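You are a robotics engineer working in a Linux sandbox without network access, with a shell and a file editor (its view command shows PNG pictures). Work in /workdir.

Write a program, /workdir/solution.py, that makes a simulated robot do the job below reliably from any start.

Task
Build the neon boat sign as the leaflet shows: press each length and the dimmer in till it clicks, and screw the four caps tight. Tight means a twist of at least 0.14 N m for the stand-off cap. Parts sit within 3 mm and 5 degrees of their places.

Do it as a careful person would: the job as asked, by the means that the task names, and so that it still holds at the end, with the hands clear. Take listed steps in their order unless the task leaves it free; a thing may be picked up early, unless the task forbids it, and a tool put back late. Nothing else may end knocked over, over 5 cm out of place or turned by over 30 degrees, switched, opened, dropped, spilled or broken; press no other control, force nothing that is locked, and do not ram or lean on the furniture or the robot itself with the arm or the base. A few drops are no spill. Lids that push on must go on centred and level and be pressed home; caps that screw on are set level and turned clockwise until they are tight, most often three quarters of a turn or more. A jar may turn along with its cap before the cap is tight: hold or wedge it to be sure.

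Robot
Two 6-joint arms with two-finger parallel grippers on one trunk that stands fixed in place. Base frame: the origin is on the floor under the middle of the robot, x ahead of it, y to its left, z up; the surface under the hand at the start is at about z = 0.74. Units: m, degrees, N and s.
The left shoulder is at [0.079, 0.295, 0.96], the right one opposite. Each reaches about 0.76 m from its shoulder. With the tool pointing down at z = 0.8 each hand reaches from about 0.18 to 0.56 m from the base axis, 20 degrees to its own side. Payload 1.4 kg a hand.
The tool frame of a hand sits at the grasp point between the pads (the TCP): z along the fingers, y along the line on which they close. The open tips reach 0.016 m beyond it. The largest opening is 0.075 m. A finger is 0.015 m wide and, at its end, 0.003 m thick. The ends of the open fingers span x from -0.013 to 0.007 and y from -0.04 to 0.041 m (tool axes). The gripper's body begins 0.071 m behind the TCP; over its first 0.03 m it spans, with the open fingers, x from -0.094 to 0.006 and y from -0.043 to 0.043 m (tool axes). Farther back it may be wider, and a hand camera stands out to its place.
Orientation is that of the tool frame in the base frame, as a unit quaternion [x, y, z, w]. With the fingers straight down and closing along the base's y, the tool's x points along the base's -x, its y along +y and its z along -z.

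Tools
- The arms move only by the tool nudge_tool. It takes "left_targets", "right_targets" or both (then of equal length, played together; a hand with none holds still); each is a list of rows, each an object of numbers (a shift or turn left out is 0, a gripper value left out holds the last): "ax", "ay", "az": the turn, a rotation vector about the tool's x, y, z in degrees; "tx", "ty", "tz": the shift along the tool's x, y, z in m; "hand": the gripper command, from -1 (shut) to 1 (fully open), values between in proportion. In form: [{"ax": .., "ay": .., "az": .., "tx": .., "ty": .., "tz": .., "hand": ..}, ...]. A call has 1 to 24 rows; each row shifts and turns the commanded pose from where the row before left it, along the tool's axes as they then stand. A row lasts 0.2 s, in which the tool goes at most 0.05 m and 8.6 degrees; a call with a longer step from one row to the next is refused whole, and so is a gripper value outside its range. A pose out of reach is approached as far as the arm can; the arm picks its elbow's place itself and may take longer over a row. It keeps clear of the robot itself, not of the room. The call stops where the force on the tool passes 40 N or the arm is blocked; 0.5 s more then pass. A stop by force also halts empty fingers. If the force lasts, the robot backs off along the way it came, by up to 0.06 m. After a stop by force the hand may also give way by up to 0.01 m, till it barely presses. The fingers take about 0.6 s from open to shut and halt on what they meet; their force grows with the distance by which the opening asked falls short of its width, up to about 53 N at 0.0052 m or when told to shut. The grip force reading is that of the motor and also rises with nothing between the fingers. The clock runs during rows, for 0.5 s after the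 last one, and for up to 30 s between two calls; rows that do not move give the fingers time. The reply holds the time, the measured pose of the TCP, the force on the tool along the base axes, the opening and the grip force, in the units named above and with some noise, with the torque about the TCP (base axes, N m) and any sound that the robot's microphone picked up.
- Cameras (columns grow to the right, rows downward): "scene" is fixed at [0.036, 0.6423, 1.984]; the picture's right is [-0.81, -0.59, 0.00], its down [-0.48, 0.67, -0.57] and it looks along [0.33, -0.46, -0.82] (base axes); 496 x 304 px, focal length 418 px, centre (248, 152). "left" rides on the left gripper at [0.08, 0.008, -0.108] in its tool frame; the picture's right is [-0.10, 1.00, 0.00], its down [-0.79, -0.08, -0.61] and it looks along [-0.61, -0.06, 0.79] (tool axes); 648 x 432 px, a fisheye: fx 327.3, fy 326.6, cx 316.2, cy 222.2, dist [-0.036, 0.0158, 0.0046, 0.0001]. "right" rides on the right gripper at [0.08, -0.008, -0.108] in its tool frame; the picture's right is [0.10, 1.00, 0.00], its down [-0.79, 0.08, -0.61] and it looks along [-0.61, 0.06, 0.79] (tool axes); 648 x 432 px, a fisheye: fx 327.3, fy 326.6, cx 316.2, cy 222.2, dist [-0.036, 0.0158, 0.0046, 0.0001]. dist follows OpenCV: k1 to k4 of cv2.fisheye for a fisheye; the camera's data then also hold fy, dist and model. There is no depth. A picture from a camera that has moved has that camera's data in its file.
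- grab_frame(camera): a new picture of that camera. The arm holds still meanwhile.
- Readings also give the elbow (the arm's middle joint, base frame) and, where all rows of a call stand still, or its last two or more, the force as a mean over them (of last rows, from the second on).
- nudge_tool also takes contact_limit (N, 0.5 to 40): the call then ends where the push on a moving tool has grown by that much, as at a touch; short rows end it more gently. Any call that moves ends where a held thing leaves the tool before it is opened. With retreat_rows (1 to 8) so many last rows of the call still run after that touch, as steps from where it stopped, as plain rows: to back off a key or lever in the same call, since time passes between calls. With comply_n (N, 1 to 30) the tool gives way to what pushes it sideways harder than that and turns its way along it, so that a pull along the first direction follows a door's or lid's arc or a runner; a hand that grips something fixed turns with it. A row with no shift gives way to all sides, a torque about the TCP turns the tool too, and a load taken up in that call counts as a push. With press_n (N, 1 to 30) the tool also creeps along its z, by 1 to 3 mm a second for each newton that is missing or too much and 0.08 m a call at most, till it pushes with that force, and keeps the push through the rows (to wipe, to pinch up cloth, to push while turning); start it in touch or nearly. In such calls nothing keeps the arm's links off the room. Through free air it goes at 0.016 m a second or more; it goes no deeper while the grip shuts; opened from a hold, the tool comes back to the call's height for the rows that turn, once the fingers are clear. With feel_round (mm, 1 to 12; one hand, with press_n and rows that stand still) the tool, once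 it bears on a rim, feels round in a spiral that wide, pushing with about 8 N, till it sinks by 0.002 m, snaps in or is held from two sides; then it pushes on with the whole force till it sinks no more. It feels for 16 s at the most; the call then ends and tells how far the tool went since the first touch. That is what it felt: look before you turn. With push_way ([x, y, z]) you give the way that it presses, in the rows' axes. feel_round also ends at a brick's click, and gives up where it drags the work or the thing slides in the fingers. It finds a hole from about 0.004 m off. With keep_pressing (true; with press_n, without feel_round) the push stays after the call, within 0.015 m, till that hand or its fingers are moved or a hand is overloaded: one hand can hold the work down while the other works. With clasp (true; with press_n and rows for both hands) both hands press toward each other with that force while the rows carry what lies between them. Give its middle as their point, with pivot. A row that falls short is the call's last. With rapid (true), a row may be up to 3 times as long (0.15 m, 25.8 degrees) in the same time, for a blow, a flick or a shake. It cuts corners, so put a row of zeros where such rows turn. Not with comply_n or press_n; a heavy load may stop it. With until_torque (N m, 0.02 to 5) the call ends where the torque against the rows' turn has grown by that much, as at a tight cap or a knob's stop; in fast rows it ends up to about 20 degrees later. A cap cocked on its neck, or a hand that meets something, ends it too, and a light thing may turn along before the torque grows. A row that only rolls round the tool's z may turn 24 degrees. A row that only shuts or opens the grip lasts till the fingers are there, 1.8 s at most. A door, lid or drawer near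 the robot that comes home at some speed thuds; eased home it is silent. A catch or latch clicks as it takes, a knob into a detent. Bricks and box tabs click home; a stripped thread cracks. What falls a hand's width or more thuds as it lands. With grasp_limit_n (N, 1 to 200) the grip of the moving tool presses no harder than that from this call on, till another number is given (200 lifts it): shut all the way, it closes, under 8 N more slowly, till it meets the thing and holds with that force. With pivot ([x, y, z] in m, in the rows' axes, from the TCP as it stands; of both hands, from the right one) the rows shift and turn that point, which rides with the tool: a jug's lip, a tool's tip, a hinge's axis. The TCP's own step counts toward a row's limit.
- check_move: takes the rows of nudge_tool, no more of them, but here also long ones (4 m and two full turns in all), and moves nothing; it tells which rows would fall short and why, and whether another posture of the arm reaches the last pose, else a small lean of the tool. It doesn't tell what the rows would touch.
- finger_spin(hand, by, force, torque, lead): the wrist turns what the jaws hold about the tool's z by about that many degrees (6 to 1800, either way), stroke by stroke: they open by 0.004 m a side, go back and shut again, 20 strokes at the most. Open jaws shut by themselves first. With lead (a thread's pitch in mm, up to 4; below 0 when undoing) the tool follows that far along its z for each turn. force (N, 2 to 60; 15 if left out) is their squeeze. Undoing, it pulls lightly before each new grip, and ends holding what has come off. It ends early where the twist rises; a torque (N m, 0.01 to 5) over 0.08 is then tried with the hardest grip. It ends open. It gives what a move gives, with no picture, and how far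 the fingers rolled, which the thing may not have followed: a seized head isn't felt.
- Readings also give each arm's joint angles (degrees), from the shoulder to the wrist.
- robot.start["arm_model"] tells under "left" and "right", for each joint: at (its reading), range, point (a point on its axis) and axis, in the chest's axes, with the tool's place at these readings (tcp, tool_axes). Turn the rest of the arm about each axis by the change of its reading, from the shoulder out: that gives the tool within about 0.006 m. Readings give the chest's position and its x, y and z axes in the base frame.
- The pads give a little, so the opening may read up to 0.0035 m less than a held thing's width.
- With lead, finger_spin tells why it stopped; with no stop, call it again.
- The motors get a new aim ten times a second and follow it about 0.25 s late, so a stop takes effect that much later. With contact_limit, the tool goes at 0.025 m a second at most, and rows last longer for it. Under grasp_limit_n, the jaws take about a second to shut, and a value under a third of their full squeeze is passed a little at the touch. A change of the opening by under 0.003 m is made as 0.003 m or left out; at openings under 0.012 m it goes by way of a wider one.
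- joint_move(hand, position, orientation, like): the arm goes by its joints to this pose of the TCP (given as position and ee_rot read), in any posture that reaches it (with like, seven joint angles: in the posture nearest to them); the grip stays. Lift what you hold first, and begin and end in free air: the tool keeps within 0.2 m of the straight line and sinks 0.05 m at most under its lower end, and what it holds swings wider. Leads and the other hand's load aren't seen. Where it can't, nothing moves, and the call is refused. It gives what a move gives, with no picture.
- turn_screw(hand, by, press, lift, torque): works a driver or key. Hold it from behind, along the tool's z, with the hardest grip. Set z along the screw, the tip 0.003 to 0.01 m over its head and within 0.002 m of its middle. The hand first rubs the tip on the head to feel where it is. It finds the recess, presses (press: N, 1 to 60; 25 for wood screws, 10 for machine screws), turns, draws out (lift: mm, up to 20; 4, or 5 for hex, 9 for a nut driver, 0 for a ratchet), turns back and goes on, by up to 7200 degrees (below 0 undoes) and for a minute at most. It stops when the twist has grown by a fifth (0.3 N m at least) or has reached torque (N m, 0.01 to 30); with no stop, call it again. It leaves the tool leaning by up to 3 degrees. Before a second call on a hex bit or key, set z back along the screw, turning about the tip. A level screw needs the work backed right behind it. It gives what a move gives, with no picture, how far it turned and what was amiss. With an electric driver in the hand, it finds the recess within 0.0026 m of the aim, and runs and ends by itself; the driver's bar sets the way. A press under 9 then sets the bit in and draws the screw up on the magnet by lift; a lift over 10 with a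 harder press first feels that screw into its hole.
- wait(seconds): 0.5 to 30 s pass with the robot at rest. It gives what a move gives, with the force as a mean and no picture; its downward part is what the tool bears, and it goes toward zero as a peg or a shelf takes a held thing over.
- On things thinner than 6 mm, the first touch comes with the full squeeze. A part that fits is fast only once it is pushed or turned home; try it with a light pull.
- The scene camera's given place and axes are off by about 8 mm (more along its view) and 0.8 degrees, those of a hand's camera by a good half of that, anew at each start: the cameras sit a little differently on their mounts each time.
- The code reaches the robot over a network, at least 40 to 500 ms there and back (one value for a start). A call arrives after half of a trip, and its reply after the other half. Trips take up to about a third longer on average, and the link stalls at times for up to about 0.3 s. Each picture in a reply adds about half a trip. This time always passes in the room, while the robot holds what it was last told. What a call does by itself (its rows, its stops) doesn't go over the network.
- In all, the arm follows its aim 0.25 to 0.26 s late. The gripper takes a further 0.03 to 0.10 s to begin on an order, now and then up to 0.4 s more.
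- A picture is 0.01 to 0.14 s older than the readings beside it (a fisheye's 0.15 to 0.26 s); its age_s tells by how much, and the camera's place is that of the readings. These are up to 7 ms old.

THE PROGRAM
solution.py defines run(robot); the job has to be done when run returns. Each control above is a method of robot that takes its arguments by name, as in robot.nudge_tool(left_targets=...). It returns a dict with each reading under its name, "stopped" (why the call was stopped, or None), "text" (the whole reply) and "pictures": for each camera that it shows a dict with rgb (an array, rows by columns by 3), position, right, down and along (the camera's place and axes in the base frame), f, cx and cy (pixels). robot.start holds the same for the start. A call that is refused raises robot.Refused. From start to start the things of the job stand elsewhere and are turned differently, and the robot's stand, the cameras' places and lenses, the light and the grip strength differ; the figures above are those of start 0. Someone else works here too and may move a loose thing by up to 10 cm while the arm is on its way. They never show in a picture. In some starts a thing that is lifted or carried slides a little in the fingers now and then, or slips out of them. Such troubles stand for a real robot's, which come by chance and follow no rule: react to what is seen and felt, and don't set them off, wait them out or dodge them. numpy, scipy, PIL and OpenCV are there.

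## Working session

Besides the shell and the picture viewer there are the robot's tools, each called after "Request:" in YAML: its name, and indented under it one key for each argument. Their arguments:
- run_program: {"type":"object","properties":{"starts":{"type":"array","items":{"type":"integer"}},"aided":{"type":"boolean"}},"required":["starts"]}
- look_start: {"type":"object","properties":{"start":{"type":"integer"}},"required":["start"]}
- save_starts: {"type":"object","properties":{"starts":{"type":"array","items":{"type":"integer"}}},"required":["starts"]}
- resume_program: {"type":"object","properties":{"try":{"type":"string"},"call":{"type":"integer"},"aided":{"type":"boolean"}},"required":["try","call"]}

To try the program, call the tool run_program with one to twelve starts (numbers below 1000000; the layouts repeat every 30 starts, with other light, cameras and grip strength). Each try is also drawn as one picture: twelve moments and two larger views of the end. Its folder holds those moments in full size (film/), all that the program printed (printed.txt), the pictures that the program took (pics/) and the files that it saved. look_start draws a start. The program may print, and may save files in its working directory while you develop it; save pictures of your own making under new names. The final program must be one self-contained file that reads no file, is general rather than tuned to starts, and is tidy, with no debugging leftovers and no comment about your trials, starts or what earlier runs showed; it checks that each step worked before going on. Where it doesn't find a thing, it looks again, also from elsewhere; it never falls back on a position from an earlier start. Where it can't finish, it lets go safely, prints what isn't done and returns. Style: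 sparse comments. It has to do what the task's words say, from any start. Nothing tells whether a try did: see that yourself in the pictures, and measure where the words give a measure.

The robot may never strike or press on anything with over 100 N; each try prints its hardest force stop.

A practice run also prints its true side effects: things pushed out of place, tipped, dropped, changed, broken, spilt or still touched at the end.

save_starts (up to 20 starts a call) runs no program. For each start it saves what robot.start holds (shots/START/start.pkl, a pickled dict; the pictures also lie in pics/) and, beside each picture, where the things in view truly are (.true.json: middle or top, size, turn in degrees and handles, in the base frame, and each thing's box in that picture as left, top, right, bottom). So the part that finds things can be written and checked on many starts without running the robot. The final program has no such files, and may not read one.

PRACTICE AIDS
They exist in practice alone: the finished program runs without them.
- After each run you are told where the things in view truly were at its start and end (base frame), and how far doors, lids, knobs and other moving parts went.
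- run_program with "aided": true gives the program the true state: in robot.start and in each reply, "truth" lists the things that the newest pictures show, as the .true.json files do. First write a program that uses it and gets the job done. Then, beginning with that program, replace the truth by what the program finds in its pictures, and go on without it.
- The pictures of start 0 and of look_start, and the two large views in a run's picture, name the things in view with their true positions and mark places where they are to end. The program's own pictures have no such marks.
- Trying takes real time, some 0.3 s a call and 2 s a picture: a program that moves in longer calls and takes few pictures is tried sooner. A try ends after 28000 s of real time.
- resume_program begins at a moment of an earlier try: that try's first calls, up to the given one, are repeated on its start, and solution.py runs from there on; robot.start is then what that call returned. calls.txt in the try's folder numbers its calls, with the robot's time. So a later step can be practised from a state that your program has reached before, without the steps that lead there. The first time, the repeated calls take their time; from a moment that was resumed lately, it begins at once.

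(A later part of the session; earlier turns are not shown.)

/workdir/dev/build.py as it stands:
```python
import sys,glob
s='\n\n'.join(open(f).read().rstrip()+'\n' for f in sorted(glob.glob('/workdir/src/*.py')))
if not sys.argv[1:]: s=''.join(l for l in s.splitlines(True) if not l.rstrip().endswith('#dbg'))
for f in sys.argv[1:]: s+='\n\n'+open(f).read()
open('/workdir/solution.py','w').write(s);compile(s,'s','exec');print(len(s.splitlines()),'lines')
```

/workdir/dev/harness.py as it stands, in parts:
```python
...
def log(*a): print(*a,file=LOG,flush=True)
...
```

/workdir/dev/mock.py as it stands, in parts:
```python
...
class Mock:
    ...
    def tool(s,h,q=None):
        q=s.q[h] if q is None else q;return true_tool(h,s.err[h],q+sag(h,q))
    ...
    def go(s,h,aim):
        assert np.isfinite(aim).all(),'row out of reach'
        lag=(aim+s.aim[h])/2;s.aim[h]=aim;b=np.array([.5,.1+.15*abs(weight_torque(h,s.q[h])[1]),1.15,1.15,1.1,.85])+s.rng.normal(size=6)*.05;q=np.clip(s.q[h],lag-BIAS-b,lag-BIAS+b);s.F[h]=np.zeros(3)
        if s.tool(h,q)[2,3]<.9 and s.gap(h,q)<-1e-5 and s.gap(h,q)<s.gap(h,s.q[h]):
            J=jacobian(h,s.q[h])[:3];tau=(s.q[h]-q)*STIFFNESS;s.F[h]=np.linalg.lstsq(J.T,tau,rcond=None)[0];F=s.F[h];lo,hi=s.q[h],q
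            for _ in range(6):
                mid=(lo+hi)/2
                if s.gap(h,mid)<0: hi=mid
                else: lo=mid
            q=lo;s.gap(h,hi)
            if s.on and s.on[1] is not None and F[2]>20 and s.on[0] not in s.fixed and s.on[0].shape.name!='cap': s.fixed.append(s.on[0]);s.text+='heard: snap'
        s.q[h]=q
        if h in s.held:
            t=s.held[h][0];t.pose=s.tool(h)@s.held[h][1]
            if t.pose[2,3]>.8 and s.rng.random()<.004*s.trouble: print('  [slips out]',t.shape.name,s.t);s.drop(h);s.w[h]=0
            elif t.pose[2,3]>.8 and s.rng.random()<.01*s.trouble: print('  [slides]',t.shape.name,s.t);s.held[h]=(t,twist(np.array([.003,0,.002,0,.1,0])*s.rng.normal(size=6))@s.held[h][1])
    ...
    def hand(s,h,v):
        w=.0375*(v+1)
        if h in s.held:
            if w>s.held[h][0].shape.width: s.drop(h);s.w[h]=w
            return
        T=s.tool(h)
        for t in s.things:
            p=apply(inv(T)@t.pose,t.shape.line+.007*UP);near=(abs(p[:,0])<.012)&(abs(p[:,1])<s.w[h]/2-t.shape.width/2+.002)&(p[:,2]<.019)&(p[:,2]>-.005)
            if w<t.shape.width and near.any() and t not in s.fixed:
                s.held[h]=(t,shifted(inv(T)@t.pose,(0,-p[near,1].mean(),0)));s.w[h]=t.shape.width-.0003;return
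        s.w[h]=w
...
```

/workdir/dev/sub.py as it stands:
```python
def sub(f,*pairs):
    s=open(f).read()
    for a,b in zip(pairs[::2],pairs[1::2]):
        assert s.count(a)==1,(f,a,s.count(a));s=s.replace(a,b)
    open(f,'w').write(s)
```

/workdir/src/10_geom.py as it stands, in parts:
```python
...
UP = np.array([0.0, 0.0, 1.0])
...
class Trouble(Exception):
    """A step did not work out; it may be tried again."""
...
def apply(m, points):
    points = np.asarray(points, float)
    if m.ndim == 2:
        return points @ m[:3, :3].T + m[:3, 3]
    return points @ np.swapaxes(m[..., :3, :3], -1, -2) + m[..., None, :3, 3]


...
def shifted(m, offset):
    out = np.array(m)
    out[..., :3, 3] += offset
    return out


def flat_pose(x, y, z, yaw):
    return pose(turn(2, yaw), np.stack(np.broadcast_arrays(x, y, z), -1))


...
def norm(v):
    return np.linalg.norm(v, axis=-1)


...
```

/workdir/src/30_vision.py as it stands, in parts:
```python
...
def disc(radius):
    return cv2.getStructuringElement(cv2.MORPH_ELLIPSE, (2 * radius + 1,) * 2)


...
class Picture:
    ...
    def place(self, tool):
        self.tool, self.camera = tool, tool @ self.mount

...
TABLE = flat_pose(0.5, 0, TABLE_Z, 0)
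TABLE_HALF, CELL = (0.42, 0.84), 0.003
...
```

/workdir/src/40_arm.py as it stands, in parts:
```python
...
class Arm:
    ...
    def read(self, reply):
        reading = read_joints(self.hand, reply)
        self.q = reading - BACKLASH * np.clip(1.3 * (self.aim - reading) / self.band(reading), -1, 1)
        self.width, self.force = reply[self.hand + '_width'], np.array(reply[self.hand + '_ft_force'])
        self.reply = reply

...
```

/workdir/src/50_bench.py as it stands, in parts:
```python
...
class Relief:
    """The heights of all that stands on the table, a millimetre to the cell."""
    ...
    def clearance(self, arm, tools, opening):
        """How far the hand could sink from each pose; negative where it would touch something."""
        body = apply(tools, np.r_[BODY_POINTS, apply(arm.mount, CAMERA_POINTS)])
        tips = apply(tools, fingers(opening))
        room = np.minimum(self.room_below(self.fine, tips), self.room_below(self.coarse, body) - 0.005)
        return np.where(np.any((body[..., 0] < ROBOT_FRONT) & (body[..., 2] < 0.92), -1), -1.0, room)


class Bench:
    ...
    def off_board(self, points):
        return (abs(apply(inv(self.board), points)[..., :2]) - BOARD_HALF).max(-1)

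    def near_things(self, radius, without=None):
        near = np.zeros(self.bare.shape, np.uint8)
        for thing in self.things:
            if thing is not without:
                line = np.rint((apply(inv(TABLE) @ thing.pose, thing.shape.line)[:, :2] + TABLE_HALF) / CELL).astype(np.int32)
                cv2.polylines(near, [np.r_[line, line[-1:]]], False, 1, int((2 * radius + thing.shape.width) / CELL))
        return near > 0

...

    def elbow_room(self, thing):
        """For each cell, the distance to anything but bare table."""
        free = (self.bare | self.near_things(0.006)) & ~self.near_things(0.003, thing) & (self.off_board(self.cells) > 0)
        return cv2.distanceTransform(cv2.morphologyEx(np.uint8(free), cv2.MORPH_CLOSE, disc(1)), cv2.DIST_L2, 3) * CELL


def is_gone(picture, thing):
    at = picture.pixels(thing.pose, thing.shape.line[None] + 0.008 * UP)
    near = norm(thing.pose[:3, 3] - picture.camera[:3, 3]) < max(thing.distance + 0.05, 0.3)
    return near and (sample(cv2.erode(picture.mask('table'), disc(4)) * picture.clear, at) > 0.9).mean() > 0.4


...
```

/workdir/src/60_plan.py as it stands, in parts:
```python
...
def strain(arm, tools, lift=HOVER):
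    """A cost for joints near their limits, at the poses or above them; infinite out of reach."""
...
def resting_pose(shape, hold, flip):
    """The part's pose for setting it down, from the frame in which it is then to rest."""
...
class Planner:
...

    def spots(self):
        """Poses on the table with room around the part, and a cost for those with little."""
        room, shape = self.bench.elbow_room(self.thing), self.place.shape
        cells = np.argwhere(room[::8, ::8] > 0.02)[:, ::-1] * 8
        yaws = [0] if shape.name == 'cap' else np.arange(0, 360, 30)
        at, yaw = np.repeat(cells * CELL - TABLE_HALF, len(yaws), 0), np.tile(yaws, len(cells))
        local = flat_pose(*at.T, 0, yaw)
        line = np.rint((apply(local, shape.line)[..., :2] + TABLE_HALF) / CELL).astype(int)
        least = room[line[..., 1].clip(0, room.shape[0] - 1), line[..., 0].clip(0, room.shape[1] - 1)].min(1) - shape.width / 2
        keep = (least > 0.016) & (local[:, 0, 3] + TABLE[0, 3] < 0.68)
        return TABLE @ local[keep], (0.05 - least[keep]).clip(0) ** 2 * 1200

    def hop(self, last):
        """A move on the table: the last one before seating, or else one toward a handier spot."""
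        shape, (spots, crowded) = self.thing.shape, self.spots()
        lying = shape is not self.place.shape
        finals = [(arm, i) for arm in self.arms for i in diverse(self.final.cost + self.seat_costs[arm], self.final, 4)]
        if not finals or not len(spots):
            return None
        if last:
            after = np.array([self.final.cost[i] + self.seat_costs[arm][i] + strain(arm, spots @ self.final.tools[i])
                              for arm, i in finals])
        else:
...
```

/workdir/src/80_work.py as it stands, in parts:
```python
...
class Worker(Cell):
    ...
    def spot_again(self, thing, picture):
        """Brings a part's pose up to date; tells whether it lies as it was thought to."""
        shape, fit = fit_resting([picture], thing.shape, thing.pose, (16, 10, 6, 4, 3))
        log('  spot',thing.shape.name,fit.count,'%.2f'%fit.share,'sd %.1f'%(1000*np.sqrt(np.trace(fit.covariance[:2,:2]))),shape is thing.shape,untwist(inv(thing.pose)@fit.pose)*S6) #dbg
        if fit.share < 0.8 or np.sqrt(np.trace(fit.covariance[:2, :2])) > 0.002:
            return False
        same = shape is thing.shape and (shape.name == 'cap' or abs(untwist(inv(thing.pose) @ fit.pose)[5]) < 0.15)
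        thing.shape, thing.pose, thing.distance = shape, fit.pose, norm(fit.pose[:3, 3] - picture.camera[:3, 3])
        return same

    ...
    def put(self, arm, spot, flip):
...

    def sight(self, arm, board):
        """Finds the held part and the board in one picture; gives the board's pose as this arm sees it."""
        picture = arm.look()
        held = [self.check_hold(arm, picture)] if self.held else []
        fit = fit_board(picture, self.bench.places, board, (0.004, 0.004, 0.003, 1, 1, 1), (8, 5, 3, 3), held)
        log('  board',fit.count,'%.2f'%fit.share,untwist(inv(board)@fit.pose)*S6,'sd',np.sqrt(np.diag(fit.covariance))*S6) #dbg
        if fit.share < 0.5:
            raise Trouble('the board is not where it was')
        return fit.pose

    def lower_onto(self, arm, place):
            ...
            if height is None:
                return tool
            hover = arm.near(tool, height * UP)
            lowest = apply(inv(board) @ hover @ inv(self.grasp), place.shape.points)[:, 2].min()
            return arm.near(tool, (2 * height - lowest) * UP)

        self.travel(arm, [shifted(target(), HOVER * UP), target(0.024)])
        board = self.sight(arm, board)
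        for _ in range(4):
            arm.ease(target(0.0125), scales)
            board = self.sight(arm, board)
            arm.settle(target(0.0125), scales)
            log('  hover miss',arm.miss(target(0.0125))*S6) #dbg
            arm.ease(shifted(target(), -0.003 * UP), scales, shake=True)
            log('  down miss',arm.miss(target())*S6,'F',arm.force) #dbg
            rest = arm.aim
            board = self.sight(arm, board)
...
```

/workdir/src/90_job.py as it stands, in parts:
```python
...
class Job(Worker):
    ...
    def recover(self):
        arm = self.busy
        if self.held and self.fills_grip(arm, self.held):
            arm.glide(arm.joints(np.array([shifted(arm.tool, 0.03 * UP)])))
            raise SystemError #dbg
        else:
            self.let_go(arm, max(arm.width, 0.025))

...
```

```bash
cd /workdir; python3 - <<'E'
exec(open('dev/sub.py').read())
sub('dev/mock.py',"(p[:,2]<.019)","(p[:,2]<.0225)")
s=open('src/60_plan.py').read();a=s.index("    def spots(self):");b=s.index("    def hop(self")
s=s[:a]+s[b:];s=s.replace("shape, (spots, crowded) = self.thing.shape, self.spots()","shape, (spots, crowded) = self.thing.shape, self.bench.free_spots(self.place.shape, self.thing)")
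open('src/60_plan.py','w').write(s)
s=open('src/50_bench.py').read();a=s.index("    def elbow_room");b=s.index("def is_gone")
s=s[:a]+'''    def free_spots(self, shape, thing=None):
        """Poses on the table with room around the part, and a cost for those with little."""
        free = (self.bare | self.near_things(0.006)) & ~self.near_things(0.003, thing) & (self.off_board(self.cells) > 0)
        room = cv2.distanceTransform(cv2.morphologyEx(np.uint8(free), cv2.MORPH_CLOSE, disc(1)), cv2.DIST_L2, 3) * CELL
        cells = np.argwhere(room[::8, ::8] > 0.02)[:, ::-1] * 8
        yaws = [0] if shape.name == 'cap' else np.arange(0, 360, 30)
        at, yaw = np.repeat(cells * CELL - TABLE_HALF, len(yaws), 0), np.tile(yaws, len(cells))
        local = flat_pose(*at.T, 0, yaw)
        line = np.rint((apply(local, shape.line)[..., :2] + TABLE_HALF) / CELL).astype(int)
        least = room[line[..., 1].clip(0, room.shape[0] - 1), line[..., 0].clip(0, room.shape[1] - 1)].min(1) - shape.width / 2
        keep = (least > 0.016) & (local[:, 0, 3] + TABLE[0, 3] < 0.68)
        return TABLE @ local[keep], (0.05 - least[keep]).clip(0) ** 2 * 1200


'''+s[b:]
open('src/50_bench.py','w').write(s)
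sub('src/80_work.py',"[:2, :2])) > 0.002:","[:2, :2])) > 0.005:",
"    def sight(self",'''    def set_aside(self, arm):
        """Puts what the hand holds on a free spot of the table."""
        spots, crowded = self.bench.free_spots(self.held)
        tools = spots @ resting_pose(self.held, self.grasp, False) @ self.grasp
        cost = crowded + strain(arm, tools) + 3 * norm(tools[:, :3, 3] - arm.tool[:3, 3])
        best = np.argsort(cost)[:min(np.isfinite(cost).sum(), 300)]
        best = best[Relief(self.bench).clearance(arm, shifted(tools[best], 0.004 * UP), self.held.width + 0.012) > 0]
        if not len(best):
            raise Trouble('there is no room for the %s' % self.held.name)
        self.put(arm, spots[best[0]], False)

    def sight(self''')
sub('src/90_job.py',"            raise SystemError #dbg\n","            self.set_aside(arm)\n","for _ in range(6):","for _ in range(4):")
E
python3 dev/build.py dev/harness.py dev/x7.py; export OMP_NUM_THREADS=1 OPENBLAS_NUM_THREADS=1; (timeout 500 python3 dev/mock.py 3 | tail -5 &  timeout 500 python3 dev/mock.py 4 | tail -5; wait); cat > dev/brief.sh <<'E'
for f in "$@"; do echo -n "$f: "; grep -E "MOVE|TROUBLE|PRESSED|  off |Error" $f/log.txt | sed 's/long gleam/lgleam/;s/short gleam/sgleam/;s/deck line/deck/' | awk '/MOVE/{printf "; %s %s%s%s",$2,substr($3,1,1),$5,($7=="None"?"":($0~/flip True/?"F":"M"));next}/  off /{printf ".";next}/PRESSED/{printf ($3=="True"?" OK":" NOSNAP");next}{printf " [%s]",$0}'; echo; done
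E
sh dev/brief.sh tmp/m3 tmp/m4
```

```text
1690 lines
t 897 cpu 46 fixed 14
t 1124 cpu 60 fixed 14
tmp/m3: ; wave r1.7. OK; wave r0.4. OK; hull r0.3. OK; deck l3.0F; deck l0.4. OK; mast r0.1. OK; pennant l3.9F; pennant r1.1. OK; jib l2.7.... [TROUBLE the jib does not go into its place]; jib l1.0. OK; mainsail r0.8. OK; horizon r3.1F; horizon r0.5. OK; sun r1.0. OK; lgleam l3.8F; lgleam r0.5. OK; sgleam l4.1F [TROUBLE the sgleam does not lie as it was seen]; sgleam l4.2F; sgleam r1.2. NOSNAP; gull r1.5. OK; gull r1.8. OK; dimmer l1.1. OK
tmp/m4: ; wave r0.3. OK; wave r0.5. OK; hull l0.4. OK; deck l3.2F; deck l0.2. OK; mast l1.0. OK; pennant l7.5F; pennant r3.7. OK; jib l1.7. OK; mainsail l2.6.... [TROUBLE the mainsail does not go into its place]; mainsail l2.5.... [TROUBLE the mainsail does not go into its place]; mainsail l2.5.... [TROUBLE the mainsail does not go into its place]; mainsail l2.5.... [TROUBLE the mainsail does not go into its place]; horizon r3.1F; horizon r0.3. OK; sun r3.2.... [TROUBLE the sun does not go into its place]; sun r1.2. OK; lgleam l3.9F; lgleam l1.0.... [TROUBLE the lgleam does not go into its place]; lgleam r0.4. OK; sgleam l3.9F; sgleam l1.1. OK; gull r2.2. OK; gull r1.6. OK; dimmer l0.5. OK
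```

Request:
run_program:
  starts: [0,2,3,4]
  aided: true

```text
start 0: the program ran to its end; ended at 1506 s after 858 calls; force stops 0; side effects: ns pennant is still touched; picture: runs/015_start0/film.png
truly, at the start (base frame, m): sign backboard middle [0.495, -0.05, 0.758], turned -90.0 degrees; neon wave middle [0.399, -0.376, 0.748], turned -92.0 degrees; neon wave middle [0.662, -0.372, 0.748], turned 89.0 degrees; neon hull middle [0.308, 0.091, 0.748], turned -84.0 degrees; neon deck line middle [0.458, 0.213, 0.746], turned -102.0 degrees; neon mast middle [0.41, 0.268, 0.748], turned 5.0 degrees; neon pennant middle [0.743, 0.376, 0.746], turned 158.0 degrees; neon mainsail middle [0.554, 0.204, 0.748], turned -88.0 degrees; neon jib middle [0.534, 0.327, 0.748], turned -88.0 degrees; neon sun middle [0.605, -0.577, 0.748], turned 45.0 degrees; neon horizon middle [0.397, -0.584, 0.746], turned 77.0 degrees; long neon gleam middle [0.649, 0.191, 0.746], turned 115.0 degrees; short neon gleam middle [0.553, 0.428, 0.746], turned 7.0 degrees; neon gull middle [0.455, -0.283, 0.748], turned -98.0 degrees; neon gull middle [0.517, -0.362, 0.748], turned 102.0 degrees; dimmer middle [0.337, 0.258, 0.75], turned 63.0 degrees
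truly, at the end (base frame, m): sign backboard middle [0.495, -0.05, 0.758], turned -90.0 degrees; neon wave middle [0.385, -0.336, 0.748], turned -31.0 degrees; neon wave middle [0.662, -0.372, 0.748], turned 89.0 degrees; neon hull middle [0.409, 0.43, 0.748], turned 30.0 degrees; neon deck line middle [0.403, 0.497, 0.746], turned 63.0 degrees; neon mast middle [0.389, 0.193, 0.748], turned 119.0 degrees; neon pennant middle [0.599, -0.037, 0.833], turned 86.0 degrees; neon mainsail middle [0.554, 0.204, 0.748], turned -88.0 degrees; neon jib middle [0.534, 0.327, 0.748], turned -88.0 degrees; neon sun middle [0.605, -0.577, 0.748], turned 45.0 degrees; neon horizon middle [0.397, -0.584, 0.746], turned 77.0 degrees; long neon gleam middle [0.649, 0.191, 0.746], turned 115.0 degrees; short neon gleam middle [0.553, 0.428, 0.746], turned 7.0 degrees; neon gull middle [0.455, -0.283, 0.748], turned -98.0 degrees; neon gull middle [0.517, -0.362, 0.748], turned 102.0 degrees; dimmer middle [0.337, 0.258, 0.75], turned 63.0 degrees
e above exception, another exception occurred:

Traceback (most recent call last):
  File "solution.py", line 1679, in run
    try: f(robot)
         ~^^^^^^^
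  File "solution.py", line 1690, in run
    job.fill(place);checkpoint(job,'%02d'%i)
    ~~~~~~~~^^^^^^^
  File "solution.py", line 1633, in fill
    self.recover()
    ~~~~~~~~~~~~^^
  File "solution.py", line 1621, in recover
    self.set_aside(arm)
    ~~~~~~~~~~~~~~^^^^^
  File "solution.py", line 1515, in set_aside
    raise Trouble('there is no room for the %s' % self.held.name)
<run_path>.Trouble: there is no room for the pennant

start 2: the program ran to its end; ended at 84 s after 52 calls; force stops 0; side effects: none; picture: runs/015_start2/film.png
truly, at the start (base frame, m): sign backboard middle [0.394, -0.061, 0.758], turned -97.0 degrees; neon wave middle [0.265, -0.332, 0.748], turned -85.0 degrees; neon wave middle [0.303, -0.433, 0.748], turned -6.0 degrees; neon hull middle [0.223, 0.265, 0.748], turned -121.0 degrees; neon deck line middle [0.619, 0.309, 0.746], turned 92.0 degrees; neon mast middle [0.319, 0.245, 0.748], turned 5.0 degrees; neon pennant middle [0.345, 0.435, 0.746], turned 99.0 degrees; neon mainsail middle [0.416, 0.206, 0.748], turned -82.0 degrees; neon jib middle [0.427, 0.309, 0.748], turned -97.0 degrees; neon sun middle [0.506, -0.613, 0.748], turned -46.0 degrees; neon horizon middle [0.384, -0.354, 0.746], turned 26.0 degrees; long neon gleam middle [0.513, 0.312, 0.746], turned -78.0 degrees; short neon gleam middle [0.501, 0.416, 0.746], turned 54.0 degrees; neon gull middle [0.385, -0.543, 0.748], turned 1.0 degrees; neon gull middle [0.306, -0.55, 0.748], turned -57.0 degrees; dimmer middle [0.27, 0.451, 0.75], turned -162.0 degrees
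truly, at the end (base frame, m): sign backboard middle [0.394, -0.061, 0.758], turned -97.0 degrees; neon wave middle [0.265, -0.332, 0.748], turned -85.0 degrees; neon wave middle [0.303, -0.433, 0.748], turned -6.0 degrees; neon hull middle [0.223, 0.265, 0.748], turned -121.0 degrees; neon deck line middle [0.619, 0.309, 0.746], turned 92.0 degrees; neon mast middle [0.319, 0.245, 0.748], turned 5.0 degrees; neon pennant middle [0.345, 0.435, 0.746], turned 99.0 degrees; neon mainsail middle [0.416, 0.206, 0.748], turned -82.0 degrees; neon jib middle [0.427, 0.309, 0.748], turned -97.0 degrees; neon sun middle [0.506, -0.613, 0.748], turned -46.0 degrees; neon horizon middle [0.384, -0.354, 0.746], turned 26.0 degrees; long neon gleam middle [0.513, 0.312, 0.746], turned -78.0 degrees; short neon gleam middle [0.501, 0.416, 0.746], turned 54.0 degrees; neon gull middle [0.385, -0.543, 0.748], turned 1.0 degrees; neon gull middle [0.306, -0.55, 0.748], turned -57.0 degrees; dimmer middle [0.27, 0.451, 0.75], turned -162.0 degrees
s no way to take the %s' % place.shape.name)
<run_path>.Trouble: there is no way to take the wave

During handling of the above exception, another exception occurred:

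Traceback (most recent call last):
  File "solution.py", line 1679, in run
    try: f(robot)
         ~^^^^^^^
  File "solution.py", line 1690, in run
    job.fill(place);checkpoint(job,'%02d'%i)
    ~~~~~~~~^^^^^^^
  File "solution.py", line 1633, in fill
    self.recover()
    ~~~~~~~~~~~~^^
  File "solution.py", line 1618, in recover
    arm = self.busy
          ^^^^^^^^^
AttributeError: 'Job' object has no attribute 'busy'

start 3: the program ran to its end; ended at 94 s after 53 calls; force stops 0; side effects: none; picture: runs/015_start3/film.png
truly, at the start (base frame, m): sign backboard middle [0.412, -0.203, 0.758], turned -92.0 degrees; neon wave middle [0.219, -0.389, 0.748], turned 97.0 degrees; neon wave middle [0.311, -0.489, 0.748], turned -106.0 degrees; neon hull middle [0.251, 0.13, 0.748], turned -86.0 degrees; neon deck line middle [0.553, 0.2, 0.746], turned 25.0 degrees; neon mast middle [0.311, 0.115, 0.748], turned -4.0 degrees; neon pennant middle [0.307, 0.285, 0.746], turned 29.0 degrees; neon mainsail middle [0.41, 0.055, 0.748], turned -87.0 degrees; neon jib middle [0.608, 0.074, 0.748], turned 1.0 degrees; neon sun middle [0.401, -0.475, 0.748], turned -66.0 degrees; neon horizon middle [0.322, -0.646, 0.746], turned -22.0 degrees; long neon gleam middle [0.515, 0.295, 0.746], turned -53.0 degrees; short neon gleam middle [0.423, 0.251, 0.746], turned 123.0 degrees; neon gull middle [0.216, -0.572, 0.748], turned -145.0 degrees; neon gull middle [0.429, -0.604, 0.748], turned 108.0 degrees; dimmer middle [0.36, 0.264, 0.75], turned -176.0 degrees
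truly, at the end (base frame, m): sign backboard middle [0.412, -0.203, 0.758], turned -92.0 degrees; neon wave middle [0.219, -0.389, 0.748], turned 97.0 degrees; neon wave middle [0.311, -0.489, 0.748], turned -106.0 degrees; neon hull middle [0.251, 0.13, 0.748], turned -86.0 degrees; neon deck line middle [0.553, 0.2, 0.746], turned 25.0 degrees; neon mast middle [0.311, 0.115, 0.748], turned -4.0 degrees; neon mainsail middle [0.41, 0.055, 0.748], turned -87.0 degrees; neon jib middle [0.608, 0.074, 0.748], turned 1.0 degrees; neon sun middle [0.401, -0.475, 0.748], turned -66.0 degrees; neon horizon middle [0.322, -0.646, 0.746], turned -22.0 degrees; long neon gleam middle [0.515, 0.295, 0.746], turned -53.0 degrees; short neon gleam middle [0.423, 0.251, 0.746], turned 123.0 degrees; neon gull middle [0.216, -0.572, 0.748], turned -145.0 degrees; neon gull middle [0.429, -0.604, 0.748], turned 108.0 degrees; stand-off cap middle [0.558, -0.481, 0.746], turned -132.0 degrees; stand-off cap middle [0.529, -0.717, 0.746], turned 124.0 degrees
s no way to take the %s' % place.shape.name)
<run_path>.Trouble: there is no way to take the wave

During handling of the above exception, another exception occurred:

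Traceback (most recent call last):
  File "solution.py", line 1679, in run
    try: f(robot)
         ~^^^^^^^
  File "solution.py", line 1690, in run
    job.fill(place);checkpoint(job,'%02d'%i)
    ~~~~~~~~^^^^^^^
  File "solution.py", line 1633, in fill
    self.recover()
    ~~~~~~~~~~~~^^
  File "solution.py", line 1618, in recover
    arm = self.busy
          ^^^^^^^^^
AttributeError: 'Job' object has no attribute 'busy'

start 4: the program ran to its end; ended at 619 s after 410 calls; force stops 0; side effects: none; picture: runs/015_start4/film.png
truly, at the start (base frame, m): sign backboard middle [0.499, -0.045, 0.758], turned -92.0 degrees; neon wave middle [0.326, -0.534, 0.748], turned 94.0 degrees; neon wave middle [0.358, -0.364, 0.748], turned -55.0 degrees; neon hull middle [0.343, 0.287, 0.748], turned -83.0 degrees; neon deck line middle [0.508, 0.257, 0.746], turned 81.0 degrees; neon mast middle [0.404, 0.236, 0.748], turned 2.0 degrees; neon pennant middle [0.402, 0.423, 0.746], turned 83.0 degrees; neon mainsail middle [0.607, 0.462, 0.748], turned -36.0 degrees; neon jib middle [0.642, 0.233, 0.748], turned -10.0 degrees; neon sun middle [0.722, -0.385, 0.748], turned -69.0 degrees; neon horizon middle [0.542, -0.493, 0.746], turned 179.0 degrees; long neon gleam middle [0.511, 0.422, 0.746], turned 106.0 degrees; short neon gleam middle [0.325, 0.464, 0.746], turned 143.0 degrees; neon gull middle [0.311, -0.177, 0.748], turned -66.0 degrees; neon gull middle [0.423, -0.571, 0.748], turned -137.0 degrees; dimmer middle [0.449, 0.483, 0.75], turned -49.0 degrees
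truly, at the end (base frame, m): sign backboard middle [0.499, -0.045, 0.758], turned -92.0 degrees; neon wave middle [0.326, -0.534, 0.748], turned 94.0 degrees; neon wave middle [0.388, -0.111, 0.776], turned 88.0 degrees; neon hull middle [0.442, 0.017, 0.776], turned -92.0 degrees; neon deck line middle [0.552, 0.275, 0.746], turned 30.0 degrees; neon mast middle [0.404, 0.236, 0.748], turned 2.0 degrees; neon pennant middle [0.402, 0.423, 0.746], turned 83.0 degrees; neon mainsail middle [0.607, 0.462, 0.748], turned -36.0 degrees; neon jib middle [0.642, 0.233, 0.748], turned -10.0 degrees; neon sun middle [0.722, -0.385, 0.748], turned -69.0 degrees; neon horizon middle [0.542, -0.493, 0.746], turned 179.0 degrees; long neon gleam middle [0.511, 0.422, 0.746], turned 106.0 degrees; short neon gleam middle [0.325, 0.464, 0.746], turned 143.0 degrees; neon gull middle [0.311, -0.177, 0.748], turned -66.0 degrees; neon gull middle [0.423, -0.571, 0.748], turned -137.0 degrees; dimmer middle [0.449, 0.483, 0.75], turned -49.0 degrees
^^^
  File "solution.py", line 1633, in fill
    self.recover()
    ~~~~~~~~~~~~^^
  File "solution.py", line 1623, in recover
    self.let_go(arm, max(arm.width, 0.025))
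    ~~~~~~~~~~~^^^^^^^^^^^^^^^^^^^^^^^^^^^^
  File "solution.py", line 1490, in let_go
    arm.glide(arm.joints(np.array([shifted(tool, 0.016 * way), shifted(tool, 0.016 * way + 0.026 * UP)])))
    ~~~~~~~~~^^^^^^^^^^^^^^^^^^^^^^^^^^^^^^^^^^^^^^^^^^^^^^^^^^^^^^^^^^^^^^^^^^^^^^^^^^^^^^^^^^^^^^^^^^^^^
  File "solution.py", line 810, in glide
    raise Trouble('a pose is out of reach')
<run_path>.Trouble: a pose is out of reach
```

```bash
cd /workdir; sh dev/brief.sh runs/015_start* | cut -c1-900; sed -n 1,40p runs/015_start0/log.txt | cut -c1-190
```

```text
runs/015_start0: ; wave r0.5.... [TROUBLE the wave does not go into its place]; wave r0.4.... [TROUBLE the wave does not go into its place]; wave r0.4.... [TROUBLE the wave does not go into its place]; wave r0.4.... [TROUBLE the wave does not go into its place]; wave r0.5.... [TROUBLE the wave does not go into its place]; wave r0.5.... [TROUBLE the wave does not go into its place]; wave r0.5.... [TROUBLE the wave does not go into its place]; wave r0.5.... [TROUBLE the wave does not go into its place]; hull l0.2.... [TROUBLE the hull does not go into its place]; hull l0.2.... [TROUBLE the hull does not go into its place]; hull l0.2.... [TROUBLE the hull does not go into its place]; hull l0.2.... [TROUBLE the hull does not go into its place]; deck l4.5F [TROUBLE there is no way to take the deck] [TROUBLE there is no way to take the deck] [TROUBLE there is no way to take the deck]; mast l0.
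runs/015_start2:  [TROUBLE there is no way to take the wave] [AttributeError: 'Job' object has no attribute 'busy']
runs/015_start3:  [TROUBLE there is no way to take the wave] [AttributeError: 'Job' object has no attribute 'busy']
runs/015_start4: ; wave r0.3.... [TROUBLE the wave does not go into its place]; wave l0.1.... [TROUBLE the wave does not go into its place]; wave l0.1.... [TROUBLE the wave does not go into its place]; wave l0.1.... [TROUBLE the wave does not go into its place]; wave l0.3.. OK; hull l0.5... OK; deck l3.2F [TROUBLE the fingers have missed the deck]; deck l3.2F [TROUBLE the move was stopped: stopped in row 21 (left hand): the held thing left the tool; the commanded pose is now the measured one]; deck l2.9F; deck l0.2 [TROUBLE the deck does not lie as it was seen]
checkpoint survey call 52 t 94.3
[('mast', [0.414, 0.267]), ('jib', [0.539, 0.327]), ('mainsail', [0.559, 0.204]), ('pennant', [0.746, 0.376]), ('long gleam', [0.652, 0.191]), ('short gleam', [0.555, 0.427]), ('dimmer', [0.
MOVE wave right cost 0.5 spot None flip False from [ 0.4  -0.38] hold [ 1.97  1.04 19.4 ] tilt 12 t 94.3 call 52
  spot wave 77 0.99 sd 0.5 True [ 0.07  0.63  0.21 -0.01 -0.   -0.22]
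  close 55 1.00 [-0.36 -0.63  0.32  0.06 -0.06  0.02] open 0.033
  grip miss [-0.67 -0.53  0.95 -0.49  0.73 -0.  ]
  hold pic 26 w 7.0 31 1.00 0.07 [ 1.35 -0.49  1.9   1.51 -0.16  1.18]
  hold pic 27 w 10.5 35 1.00 0.14 [ 0.34  0.67  1.04 -1.11 -1.01  0.2 ]
  board 110 0.92 [-0.04 -0.11 -0.15  0.1   0.13 -0.2 ] sd [0.24 0.11 0.24 0.13 0.13 0.08]
  hold pic 28 w 10.9 34 0.97 0.20 [-0.   -0.22 -0.27  0.01 -0.1   0.23]
  board 100 0.85 [-0.79  0.22  0.19  0.09 -0.    0.12] sd [0.28 0.09 0.23 0.13 0.13 0.09]
  hover miss [ 3.38  0.07  1.31  1.99 -1.55  0.21]
  down miss [ 3.68 -0.12 -9.24  1.73 -1.19  0.26] F [-5.2 -4.8  8.2]
  hold pic 29 w 10.9 35 1.00 0.16 [-0.44 -0.34 -0.55 -0.09  0.16  0.54]
  board 99 0.86 [-0.4  -0.5  -0.51 -0.07 -0.09  0.1 ] sd [0.28 0.09 0.24 0.13 0.13 0.09]
  off [ 0.14 -3.92  7.68  0.12 -3.72  9.19  0.11 -3.52 10.65] [([0.382, 0.021, 0.784], 90.0, 2), ([0.662, -0.372, 0.748], 89.0, 0)]
  hold pic 30 w 10.9 34 0.97 0.22 [0.03 0.17 0.32 0.47 0.23 0.  ]
  board 106 0.93 [ 0.24  0.22  0.05 -0.    0.11 -0.07] sd [0.28 0.09 0.23 0.12 0.13 0.09]
  hover miss [-0.75 -0.33  1.36  1.64 -0.1   0.04]
  down miss [ 2.51  0.05 -9.16  1.45 -0.79 -0.09] F [-5.8 -5.3  6.6]
  hold pic 31 w 10.9 35 1.00 0.13 [-0.05  0.03 -0.03 -0.7   0.06 -0.14]
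  board 97 0.84 [ 0.45  0.09 -0.38 -0.05 -0.06 -0.08] sd [0.29 0.09 0.24 0.14 0.14 0.09]
  off [ 0.09 -2.92  8.12  0.07 -2.88  9.48  0.06 -2.85 10.81] [([0.383, 0.021, 0.784], 90.0, 2), ([0.662, -0.372, 0.748], 89.0, 0)]
  hold pic 32 w 10.9 35 1.00 0.10 [ 0.01 -0.1  -0.21  0.08 -0.28  0.14]
  board 98 0.86 [ 0.42  0.34  0.4   0.09 -0.04 -0.03] sd [0.29 0.09 0.24 0.14 0.13 0.09]
  hover miss [ 0.85 -0.3   1.08  2.2  -1.08  0.15]
  down miss [ 2.48  1.08 -9.29  1.96 -1.54  0.27] F [-1.1 -1.2  8.3]
  hold pic 33 w 10.9 35 1.00 0.11 [ 0.23  0.33  0.52  0.54  0.7  -0.85]
  board 97 0.83 [ 0.3   0.05 -0.27 -0.08  0.11 -0.07] sd [0.3  0.09 0.26 0.14 0.14 0.09]
  off [ 1.67 -1.63  8.37  1.66 -2.72  9.81  1.62 -3.74 11.18] [([0.383, 0.02, 0.784], 90.0, 2), ([0.662, -0.372, 0.748], 89.0, 0)]
  hold pic 34 w 10.9 34 0.97 0.18 [-0.75 -0.82 -1.06 -1.03 -0.3   1.32]
  board 98 0.85 [-1.14 -0.28  0.02  0.01 -0.01  0.17] sd [0.3  0.09 0.25 0.14 0.13 0.09]
  hover miss [-0.95 -2.33 -0.63  1.02 -1.48 -0.05]
  down miss [ 2.09 -3.79 -8.5   1.   -2.01 -0.03] F [-3.1 -3.2  8. ]
  hold pic 35 w 10.9 33 0.97 0.15 [ 0.52  0.56  1.04  0.34  0.23 -0.64]
  board 99 0.88 [-0.76 -0.57 -0.08  0.01 -0.05  0.13] sd [0.28 0.09 0.24 0.13 0.13 0.09]
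  off [-2.49 -0.58  8.96 -2.49 -1.34  9.7  -2.51 -2.06 10.45] [([0.384, 0.024, 0.784], 89.0, 3), ([0.662, -0.372, 0.748], 89.0, 0)]
TROUBLE the wave does not go into its place
  hold pic 36 w 10.9 35 1.00 0.12 [ 0.38  0.19  0.35 -0.32 -0.28 -0.41]
  put miss [ 3.36  0.39 -1.42 -0.58 -0.7   0.3 ] F [-1.2  1.7  9.7]
```

```bash
cd /workdir; for s in 0 4; do echo start $s; grep -E "MOVE|hover miss|down miss|  off |push|relaxed|PRESSED|  #" runs/015_start$s/log.txt | sed 's/\[(\[.*//' | awk '/MOVE/{print $2,$3;next}/hover/{printf "%s",$0;next}/down/{sub(/F.*/,"");printf "%s",$0;next}{print}' | sed 's/  */ /g;s/hover miss/h/;s/down miss/d/' | cut -c1-190 | (if [ $s = 0 ]; then sed -n '6,16p;40,52p;62,80p'; else cat; fi); done
```

```text
start 0
wave right
 h [-0.59 0.49 0.28 0.88 -0.82 0.07] d [ 4.15 1.11 -8.62 0.73 -1.79 0.54] off [ 2.88 -2.96 7.5 2.86 -3.94 9.1 2.82 -4.86 10.65] 
 h [ 0.36 -0.02 1.55 1.19 -1.09 -0.28] d [ 3.23 0.89 -9.33 0.9 -1.74 0.43] off [ 1.29 -2.59 8.8 1.29 -3.69 9.73 1.25 -4.73 10.64] 
 h [ 0.98 0.49 1.2 1.21 -0.79 -0.08] d [ 3.4 -0.74 -9.09 0.63 -1.07 0.16] off [ 0.35 -1.88 9.23 0.35 -2.64 9.96 0.33 -3.36 10.68] 
 h [ 0.43 -0.05 0.95 0.92 -1.32 -0.35] d [ 5.48 1.17 -9.67 1.1 -2.35 0.06] off [ 1.6 -7.13 7.79 1.56 -6.34 9.3 1.55 -5.6 10.8 ] 
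wave right
 h [-1.04 -0.51 0.94 2. -0.63 0.07] d [-2.17 -0.94 -5.75 1.6 -0.41 0.24] off [0.35 3.82 4.74 0.33 2.9 6.55 0.29 2.04 8.23] 
 h [ 0.61 -0.4 1.06 1.79 -0.56 0.19] d [ 2.3 0.63 -9.48 1.46 -0.81 -0.3 ] off [ 0.85 -3.85 6.76 0.8 -2.86 8.61 0.78 -1.92 10.38] 
 h [ 0.17 0.7 0.05 1.8 -0.2 -0.54] d [ 1.93 2.57 -8.87 1.45 -0.85 0.22] off [ 2.26 -2.4 7.9 2.25 -3.11 9.34 2.22 -3.79 10.71] 
 h [ 0.37 -0.02 0.39 1.1 -0.61 -0.26] d [ 4.04 0.35 -9.76 0.92 -1.21 0.09] off [ 1.08 -3.83 8.31 1.07 -4.17 9.6 1.05 -4.49 10.84] 
wave right
 h [-0.73 -0.01 0.13 -0.15 0.49 -0.34] d [ 3.51 -0.41 -6.78 -0.45 -0.53 0.04] off [-0.25 -3.7 7.39 -0.26 -3.57 6.34 -0.27 -3.45 5.34] 
hull left
 h [-0.58 -0.36 0.24 0.23 0.87 0.11] d [-0.67 -0.67 -5.64 -0.29 1.18 0.03] off [-1.07 1.37 8.14 -1.12 1.29 6.49 -1.08 1.2 6.05] 
 h [-0.57 0.79 -0.11 0.62 -0.17 -0.15] d [-1.39 -0.19 -4.36 0.05 0.23 -0.04] off [-1.02 1.49 8.46 -1.15 1.21 6.37 -1.05 0.92 5.72] 
 h [ 0.36 0.82 -0.92 0.93 -0.73 0.01] d [-1.62 -0.48 -4.97 0.27 0.04 0.18] off [-0.8 1.63 8.55 -1.03 1.07 6.43 -0.83 0.53 5.5 ] 
 h [ 0.4 -0.75 -1.65 0.05 -0.79 0.01] d [-1.35 0.16 -4.18 -0.36 -0. 0.01] off [-0.85 1. 6.28 -0.84 1.04 5.77 -0.86 1.08 5.01] 
hull left
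 h [ 0.33 -0.09 1.37 0.19 0.04 -0.06] d [-0.76 0.15 -3.12 -0.05 0.64 0.13] off [-0.61 0.56 4.08 -0.5 0.88 4.43 -0.61 1.18 4.84] 
 h [-0.86 -0.21 1.48 0.63 -0.59 0.2 ] d [-1.31 -0.13 -3.13 0.48 -0.2 0.03] off [-0.35 0.78 4.16 -0.38 0.7 4.27 -0.35 0.61 4.18] 
 h [ 0.65 -0.08 0.62 -0.48 0.45 0.07] d [-1.42 0.07 -4.3 -0.63 1.09 0.07] off [-1.07 1.19 8.25 -1.23 0.9 5.17 -1.12 0.59 4.13] 
 h [-0.06 0.29 -0.22 0.06 -0.28 0.02] d [-0.11 0.9 -2.33 -0.38 0.23 0.14] off [-0.31 0.78 4.82 -0.38 0.64 3.55 -0.32 0.5 3.01] 
hull left
 h [-0.19 0.03 -1.35 0.6 0.6 0.14] d [ 0.03 -0.1 -2.98 0.03 1.15 0.3 ] off [-0.34 1.32 5.34 -0.61 0.6 4.27 -0.35 -0.11 4.69] 
mast left
 h [-1.6 -0.35 -2.16 1.92 -0.3 -0.04] d [ 1.14 -0.51 -5.74 1.94 -0.94 0.23] off [0.13 1.52 5.59 0.12 1.06 6.77 0.11 0.62 7.88] 
 h [ 0.43 -3.26 0.54 0.06 -0.61 -0.1 ] d [ 0.61 -2.46 -9.27 0.18 -0.42 -0.08] off [ 3.15 0.71 1.14 2.89 -0.87 7.05 2.64 -2.35 12.63] 
 h [-0.26 0.75 -0.54 1.12 0.72 0.15] d [ 0.88 -0.17 -2.33 0.85 0.41 0.32] off [ 1.52 0.42 4.46 1.52 0.19 3.46 1.51 -0.02 2.51] 
 h [-2.26 0.18 -0.14 0.92 0.94 -0.09] d [-2.2 0.64 -4.86 0.31 1. 0.4 ] off [-2.65 0.73 9.18 -2.68 0.06 7.37 -2.7 -0.57 5.65] 
mast left
 h [ 1.46 0.17 -2.58 1.04 -2.62 0.3 ] d [ 2.03 -1.65 -8.27 0.63 -2.6 0.3 ] off [ 3.99 0.58 1.28 3.76 -0.64 6.94 3.54 -1.79 12.29] 
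 h [ 3.34 -0.91 2.48 -1.03 -1.85 0.08] d [ 3.91 -0.79 -3.24 -0.76 -1.95 0.33] off [ 1.59 0.37 0.58 1.43 -0.64 5.35 1.27 -1.6 9.85] 
 h [-3.98 0.01 0.8 0.99 1.08 -0.04] d [-5.59 0.23 -6.99 0.84 1.11 0.04] off [-2.53 0.11 9.68 -2.56 0.22 7.61 -2.59 0.32 5.66] 
 h [ 1.14 -1.08 1.74 0.28 -0.76 0.05] d [ 2.23 -0.38 -7.58 0.21 -0.61 0.17] off [ 1.87 1.35 0.94 1.66 0.48 6.34 1.46 -0.35 11.45] 
mast left
 h [-0.72 1.65 1.6 1.46 -0.32 0.18] d [ 1.74 -2.09 -0.73 0.61 -0.84 0.08] off [ 2.72 0.06 2.03 2.71 -0.53 3.41 2.69 -1.1 4.71] 
 h [-2.44 1.49 -0.43 0.92 1.09 0.41] d [-1.33 1.23 -3.78 0.36 1.02 0.74] off [-2.75 -0.91 17.84 -3.11 -0.59 10.68 -3.45 -0.29 3.91] 
 h [-4.28 2.82 -2.26 1.16 1.05 0.21] d [ -5.14 3.01 -11.71 1.01 1.68 0.22] off [-4.08 4.15 12.25 -4.09 3.24 13.15 -4.1 2.37 14.01] 
 h [-0.24 -0.62 0.54 0.31 -0.17 0.04] d [-2.11 1.29 -8.34 0.44 0.78 0.27] off [-4.81 1.69 9.76 -4.81 1.24 9.29 -4.81 0.81 8.85] 
mast left
 h [ 0.34 -0.34 -1.05 0.62 0.78 -0.03] d [ 1.47 -3.2 -9.7 -0.03 0.72 0.23] off [ 2.13 -3.43 12.45 2.11 -3.45 10.66 2.09 -3.47 8.97] 
 h [ 1.29 -2.15 -0.03 0.5 0.43 -0.15] d [ 0.86 -3.17 -8.23 0.71 0.51 -0.46] off [-0.2 0.98 0.03 -0.31 -0.2 3.73 -0.41 -1.32 7.23] 
 h [ 0.63 -0.67 -1.25 -1.01 0.49 0.07] d [-2.08 4.71 -9.19 0.3 1.15 0.45] off [ 0.36 4.72 12.13 0.35 4.43 10.91 0.34 4.16 9.75] 
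start 4
wave right
 h [ 0.37 0.65 -1.07 0.39 -0.7 0.06] d [ 5.65 2.17 -8.34 0.58 -1.56 0.39] off [ 2.85 -5.77 7.98 2.83 -5.68 9.33 2.82 -5.59 10.67] 
 h [ 0.12 1.25 0.3 1.42 -2.04 0.03] d [ 3.22 3.11 -8.68 1.25 -2.93 0.11] off [ 4.2 -2.59 6.61 4.17 -3.54 8.54 4.12 -4.42 10.37] 
 h [-0.16 0.04 1.55 1.55 -1.81 0.38] d [ 5. 1.72 -7.14 1.49 -2.86 0.4 ] off [ 2.82 -3.32 7.37 2.79 -4.87 9.28 2.72 -6.33 11.11] 
 h [ 0.7 0.64 0.18 1.32 -1.27 0.13] d [ 2.69 0.54 -8.12 1.13 -1.72 0.05] off [ 1.35 -0.72 7.19 1.35 -1.9 8.33 1.31 -3.01 9.38] 
 #99 nudge_tool: right hand out of reach, approached as far as the arm can: row 1 (row 1: the arm can't take that pose from this posture; short by 0.0 m and 3.0 degrees)
wave left
 h [ 2.94 -1.78 0.96 -1.41 -0.86 0.13] d [ 3.78 -3. -8.24 -1.88 -0.43 0.17] off [-4.31 -2.42 11.26 -4.36 -2.96 8.73 -4.42 -3.47 6.34] 
 h [ 1.88 -4.73 1.17 -1.8 -0.39 -0.25] d [ 2.39 -4.52 -8.54 -1.58 -0.16 -0.15] off [-4.02 -3.05 11.69 -4.06 -3.37 9.33 -4.11 -3.67 7.11] 
 h [ 2.82 -4.03 0.29 -2.54 -1.07 -0.18] d [ 3.66 -3.69 -9.23 -2.32 -0.85 -0.03] off [-3.65 -4.73 11.86 -3.73 -4.1 9.02 -3.78 -3.51 6.39] 
 h [ 3.12 -2.51 0.66 -3.11 -1.26 0.32] d [ 3.27 -2.47 -8.96 -2.85 -1.04 0.19] off [-3.2 -3.85 12.12 -3.28 -3.69 9.08 -3.35 -3.54 6.24] 
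wave left
 h [ 2.74 -0.95 0.49 -1.32 0.03 0.23] d [ 3.08 -3.13 -8.84 -1.74 0.38 0.36] off [-4.46 -1.94 11.8 -4.48 -2.92 9.91 -4.53 -3.84 8.12] 
 h [ 2.5 -4.38 -0.36 -1.85 0.05 -0.04] d [ 3.37 -4.84 -9.78 -1.82 0.18 0.05] off [-4.66 -3.9 12.19 -4.7 -4.12 9.92 -4.74 -4.34 7.79] 
 h [ 4.04 -3.5 -0.12 -2.53 -1.39 -0.12] d [ 3.73 -4.06 -9.43 -2.41 -1.22 0.06] off [-4.07 -4.73 12.49 -4.13 -4.66 9.81 -4.19 -4.6 7.32] 
 h [ 4.01 -2.58 0.34 -3.06 -1.46 0.23] d [ 3.28 -3.85 -9.11 -2.98 -1.22 0.26] off [-3.76 -4.11 12.67 -3.85 -4.44 9.39 -3.93 -4.75 6.35] 
wave left
 h [-0.23 0.31 0.17 -0.96 1.2 0.15] d [ 1.24 -1.9 -8.66 -1.38 1.09 0.28] off [-3.44 0.77 10.74 -3.44 -0.32 9.65 -3.48 -1.35 8.62] 
 h [-1.46 4.35 -0.01 1.42 -0.57 -0.31] d [-1.41 4.71 -8.82 1.45 -0.17 0.19] off [ 5.47 2.06 7.14 5.44 2.52 8.7 5.43 2.95 10.15] 
 h [ 0.05 0.26 0.88 -0.23 1.32 -0.25] d [-0.1 1.47 -7.03 0.24 1.59 0.08] off [1.14 1.8 9.08 1.15 1.34 8.51 1.14 0.9 7.95] 
 h [ 0.23 -0.24 -1.24 -0.75 -1.19 0.04] d [ 2.27 -4.5 -7.6 -1.46 -1.71 -0.23] off [-3.86 -3.68 11.11 -3.89 -2.98 9.6 -3.91 -2.33 8.18] 
wave left
 h [ 4.61 -0.27 0.95 -2.11 -0.2 0.45] d [ 5.31 0.51 -8.6 -1.88 -0.21 0.3 ] off [-0.01 -4.24 11.09 -0.03 -4.76 9.34 -0.06 -5.24 7.68] 
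 h [-2.23 2.48 -0.42 0.91 -0.94 -0.19] d [-1.1 -1.93 -3.54 -0.36 -1.56 0.22] off [-1.53 0.18 3.18 -1.53 -0.34 2.83 -1.54 -0.83 2.58] 
 #290 nudge_tool: heard: snap
 push 12 of 29 slant [0. 0.] F [ 5.9 -8.5 12.2] lead [0.08 4.11 1.89 0.73 0.35 0.21] w 11.6 True
 relaxed [ 0.22 2.11 1.21 -1.76 -0.28 -0.26] [0.3 0.7 6.6] 432.0
 PRESSED wave True
hull left
 h [-0.78 -0.66 0.14 0.8 0.04 -0.05] d [-0.11 -0.87 -2.33 0.78 0.23 0.22] off [-0.5 1.15 7.01 -0.71 0.82 3.04 -0.56 0.41 2.6 ] 
 h [-2.42 1.08 1.16 1.63 1.29 0.36] d [-0.32 -0.04 -3.66 1.21 0.94 0.31] off [-0.04 1.05 2.72 -0.24 0.67 5.96 -0.13 0.3 8.13] 
 h [ 0.19 -0.09 -1.17 0.12 0.39 0.01] d [-0.16 -0.65 -1. 0.06 0.43 0.01] off [-0.37 0.38 2.59 -0.35 0.47 2.99 -0.38 0.55 3.65] 
 push 12 of 33 slant [0. 0.] F [ 0. 0.3 10. ] lead [-0.07 3.61 1.85 -1.52 -1.53 0.06] w 11.1 False
 #330 nudge_tool: heard: snap
 push 15 of 33 slant [0. 0.] F [-3.2 1.3 12. ] lead [ 0.1 4.56 1.81 -1.47 -1.93 0.2 ] w 11.1 True
 relaxed [-0.23 2.37 -0.46 -0.03 -0.06 0.06] [-8.6 7.7 2.8] 488.8
 PRESSED hull True
deck line
deck line
 #358 nudge_tool: stopped in row 21 (left hand): the held thing left the tool; the commanded pose is now the measured one
deck line
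deck line
```

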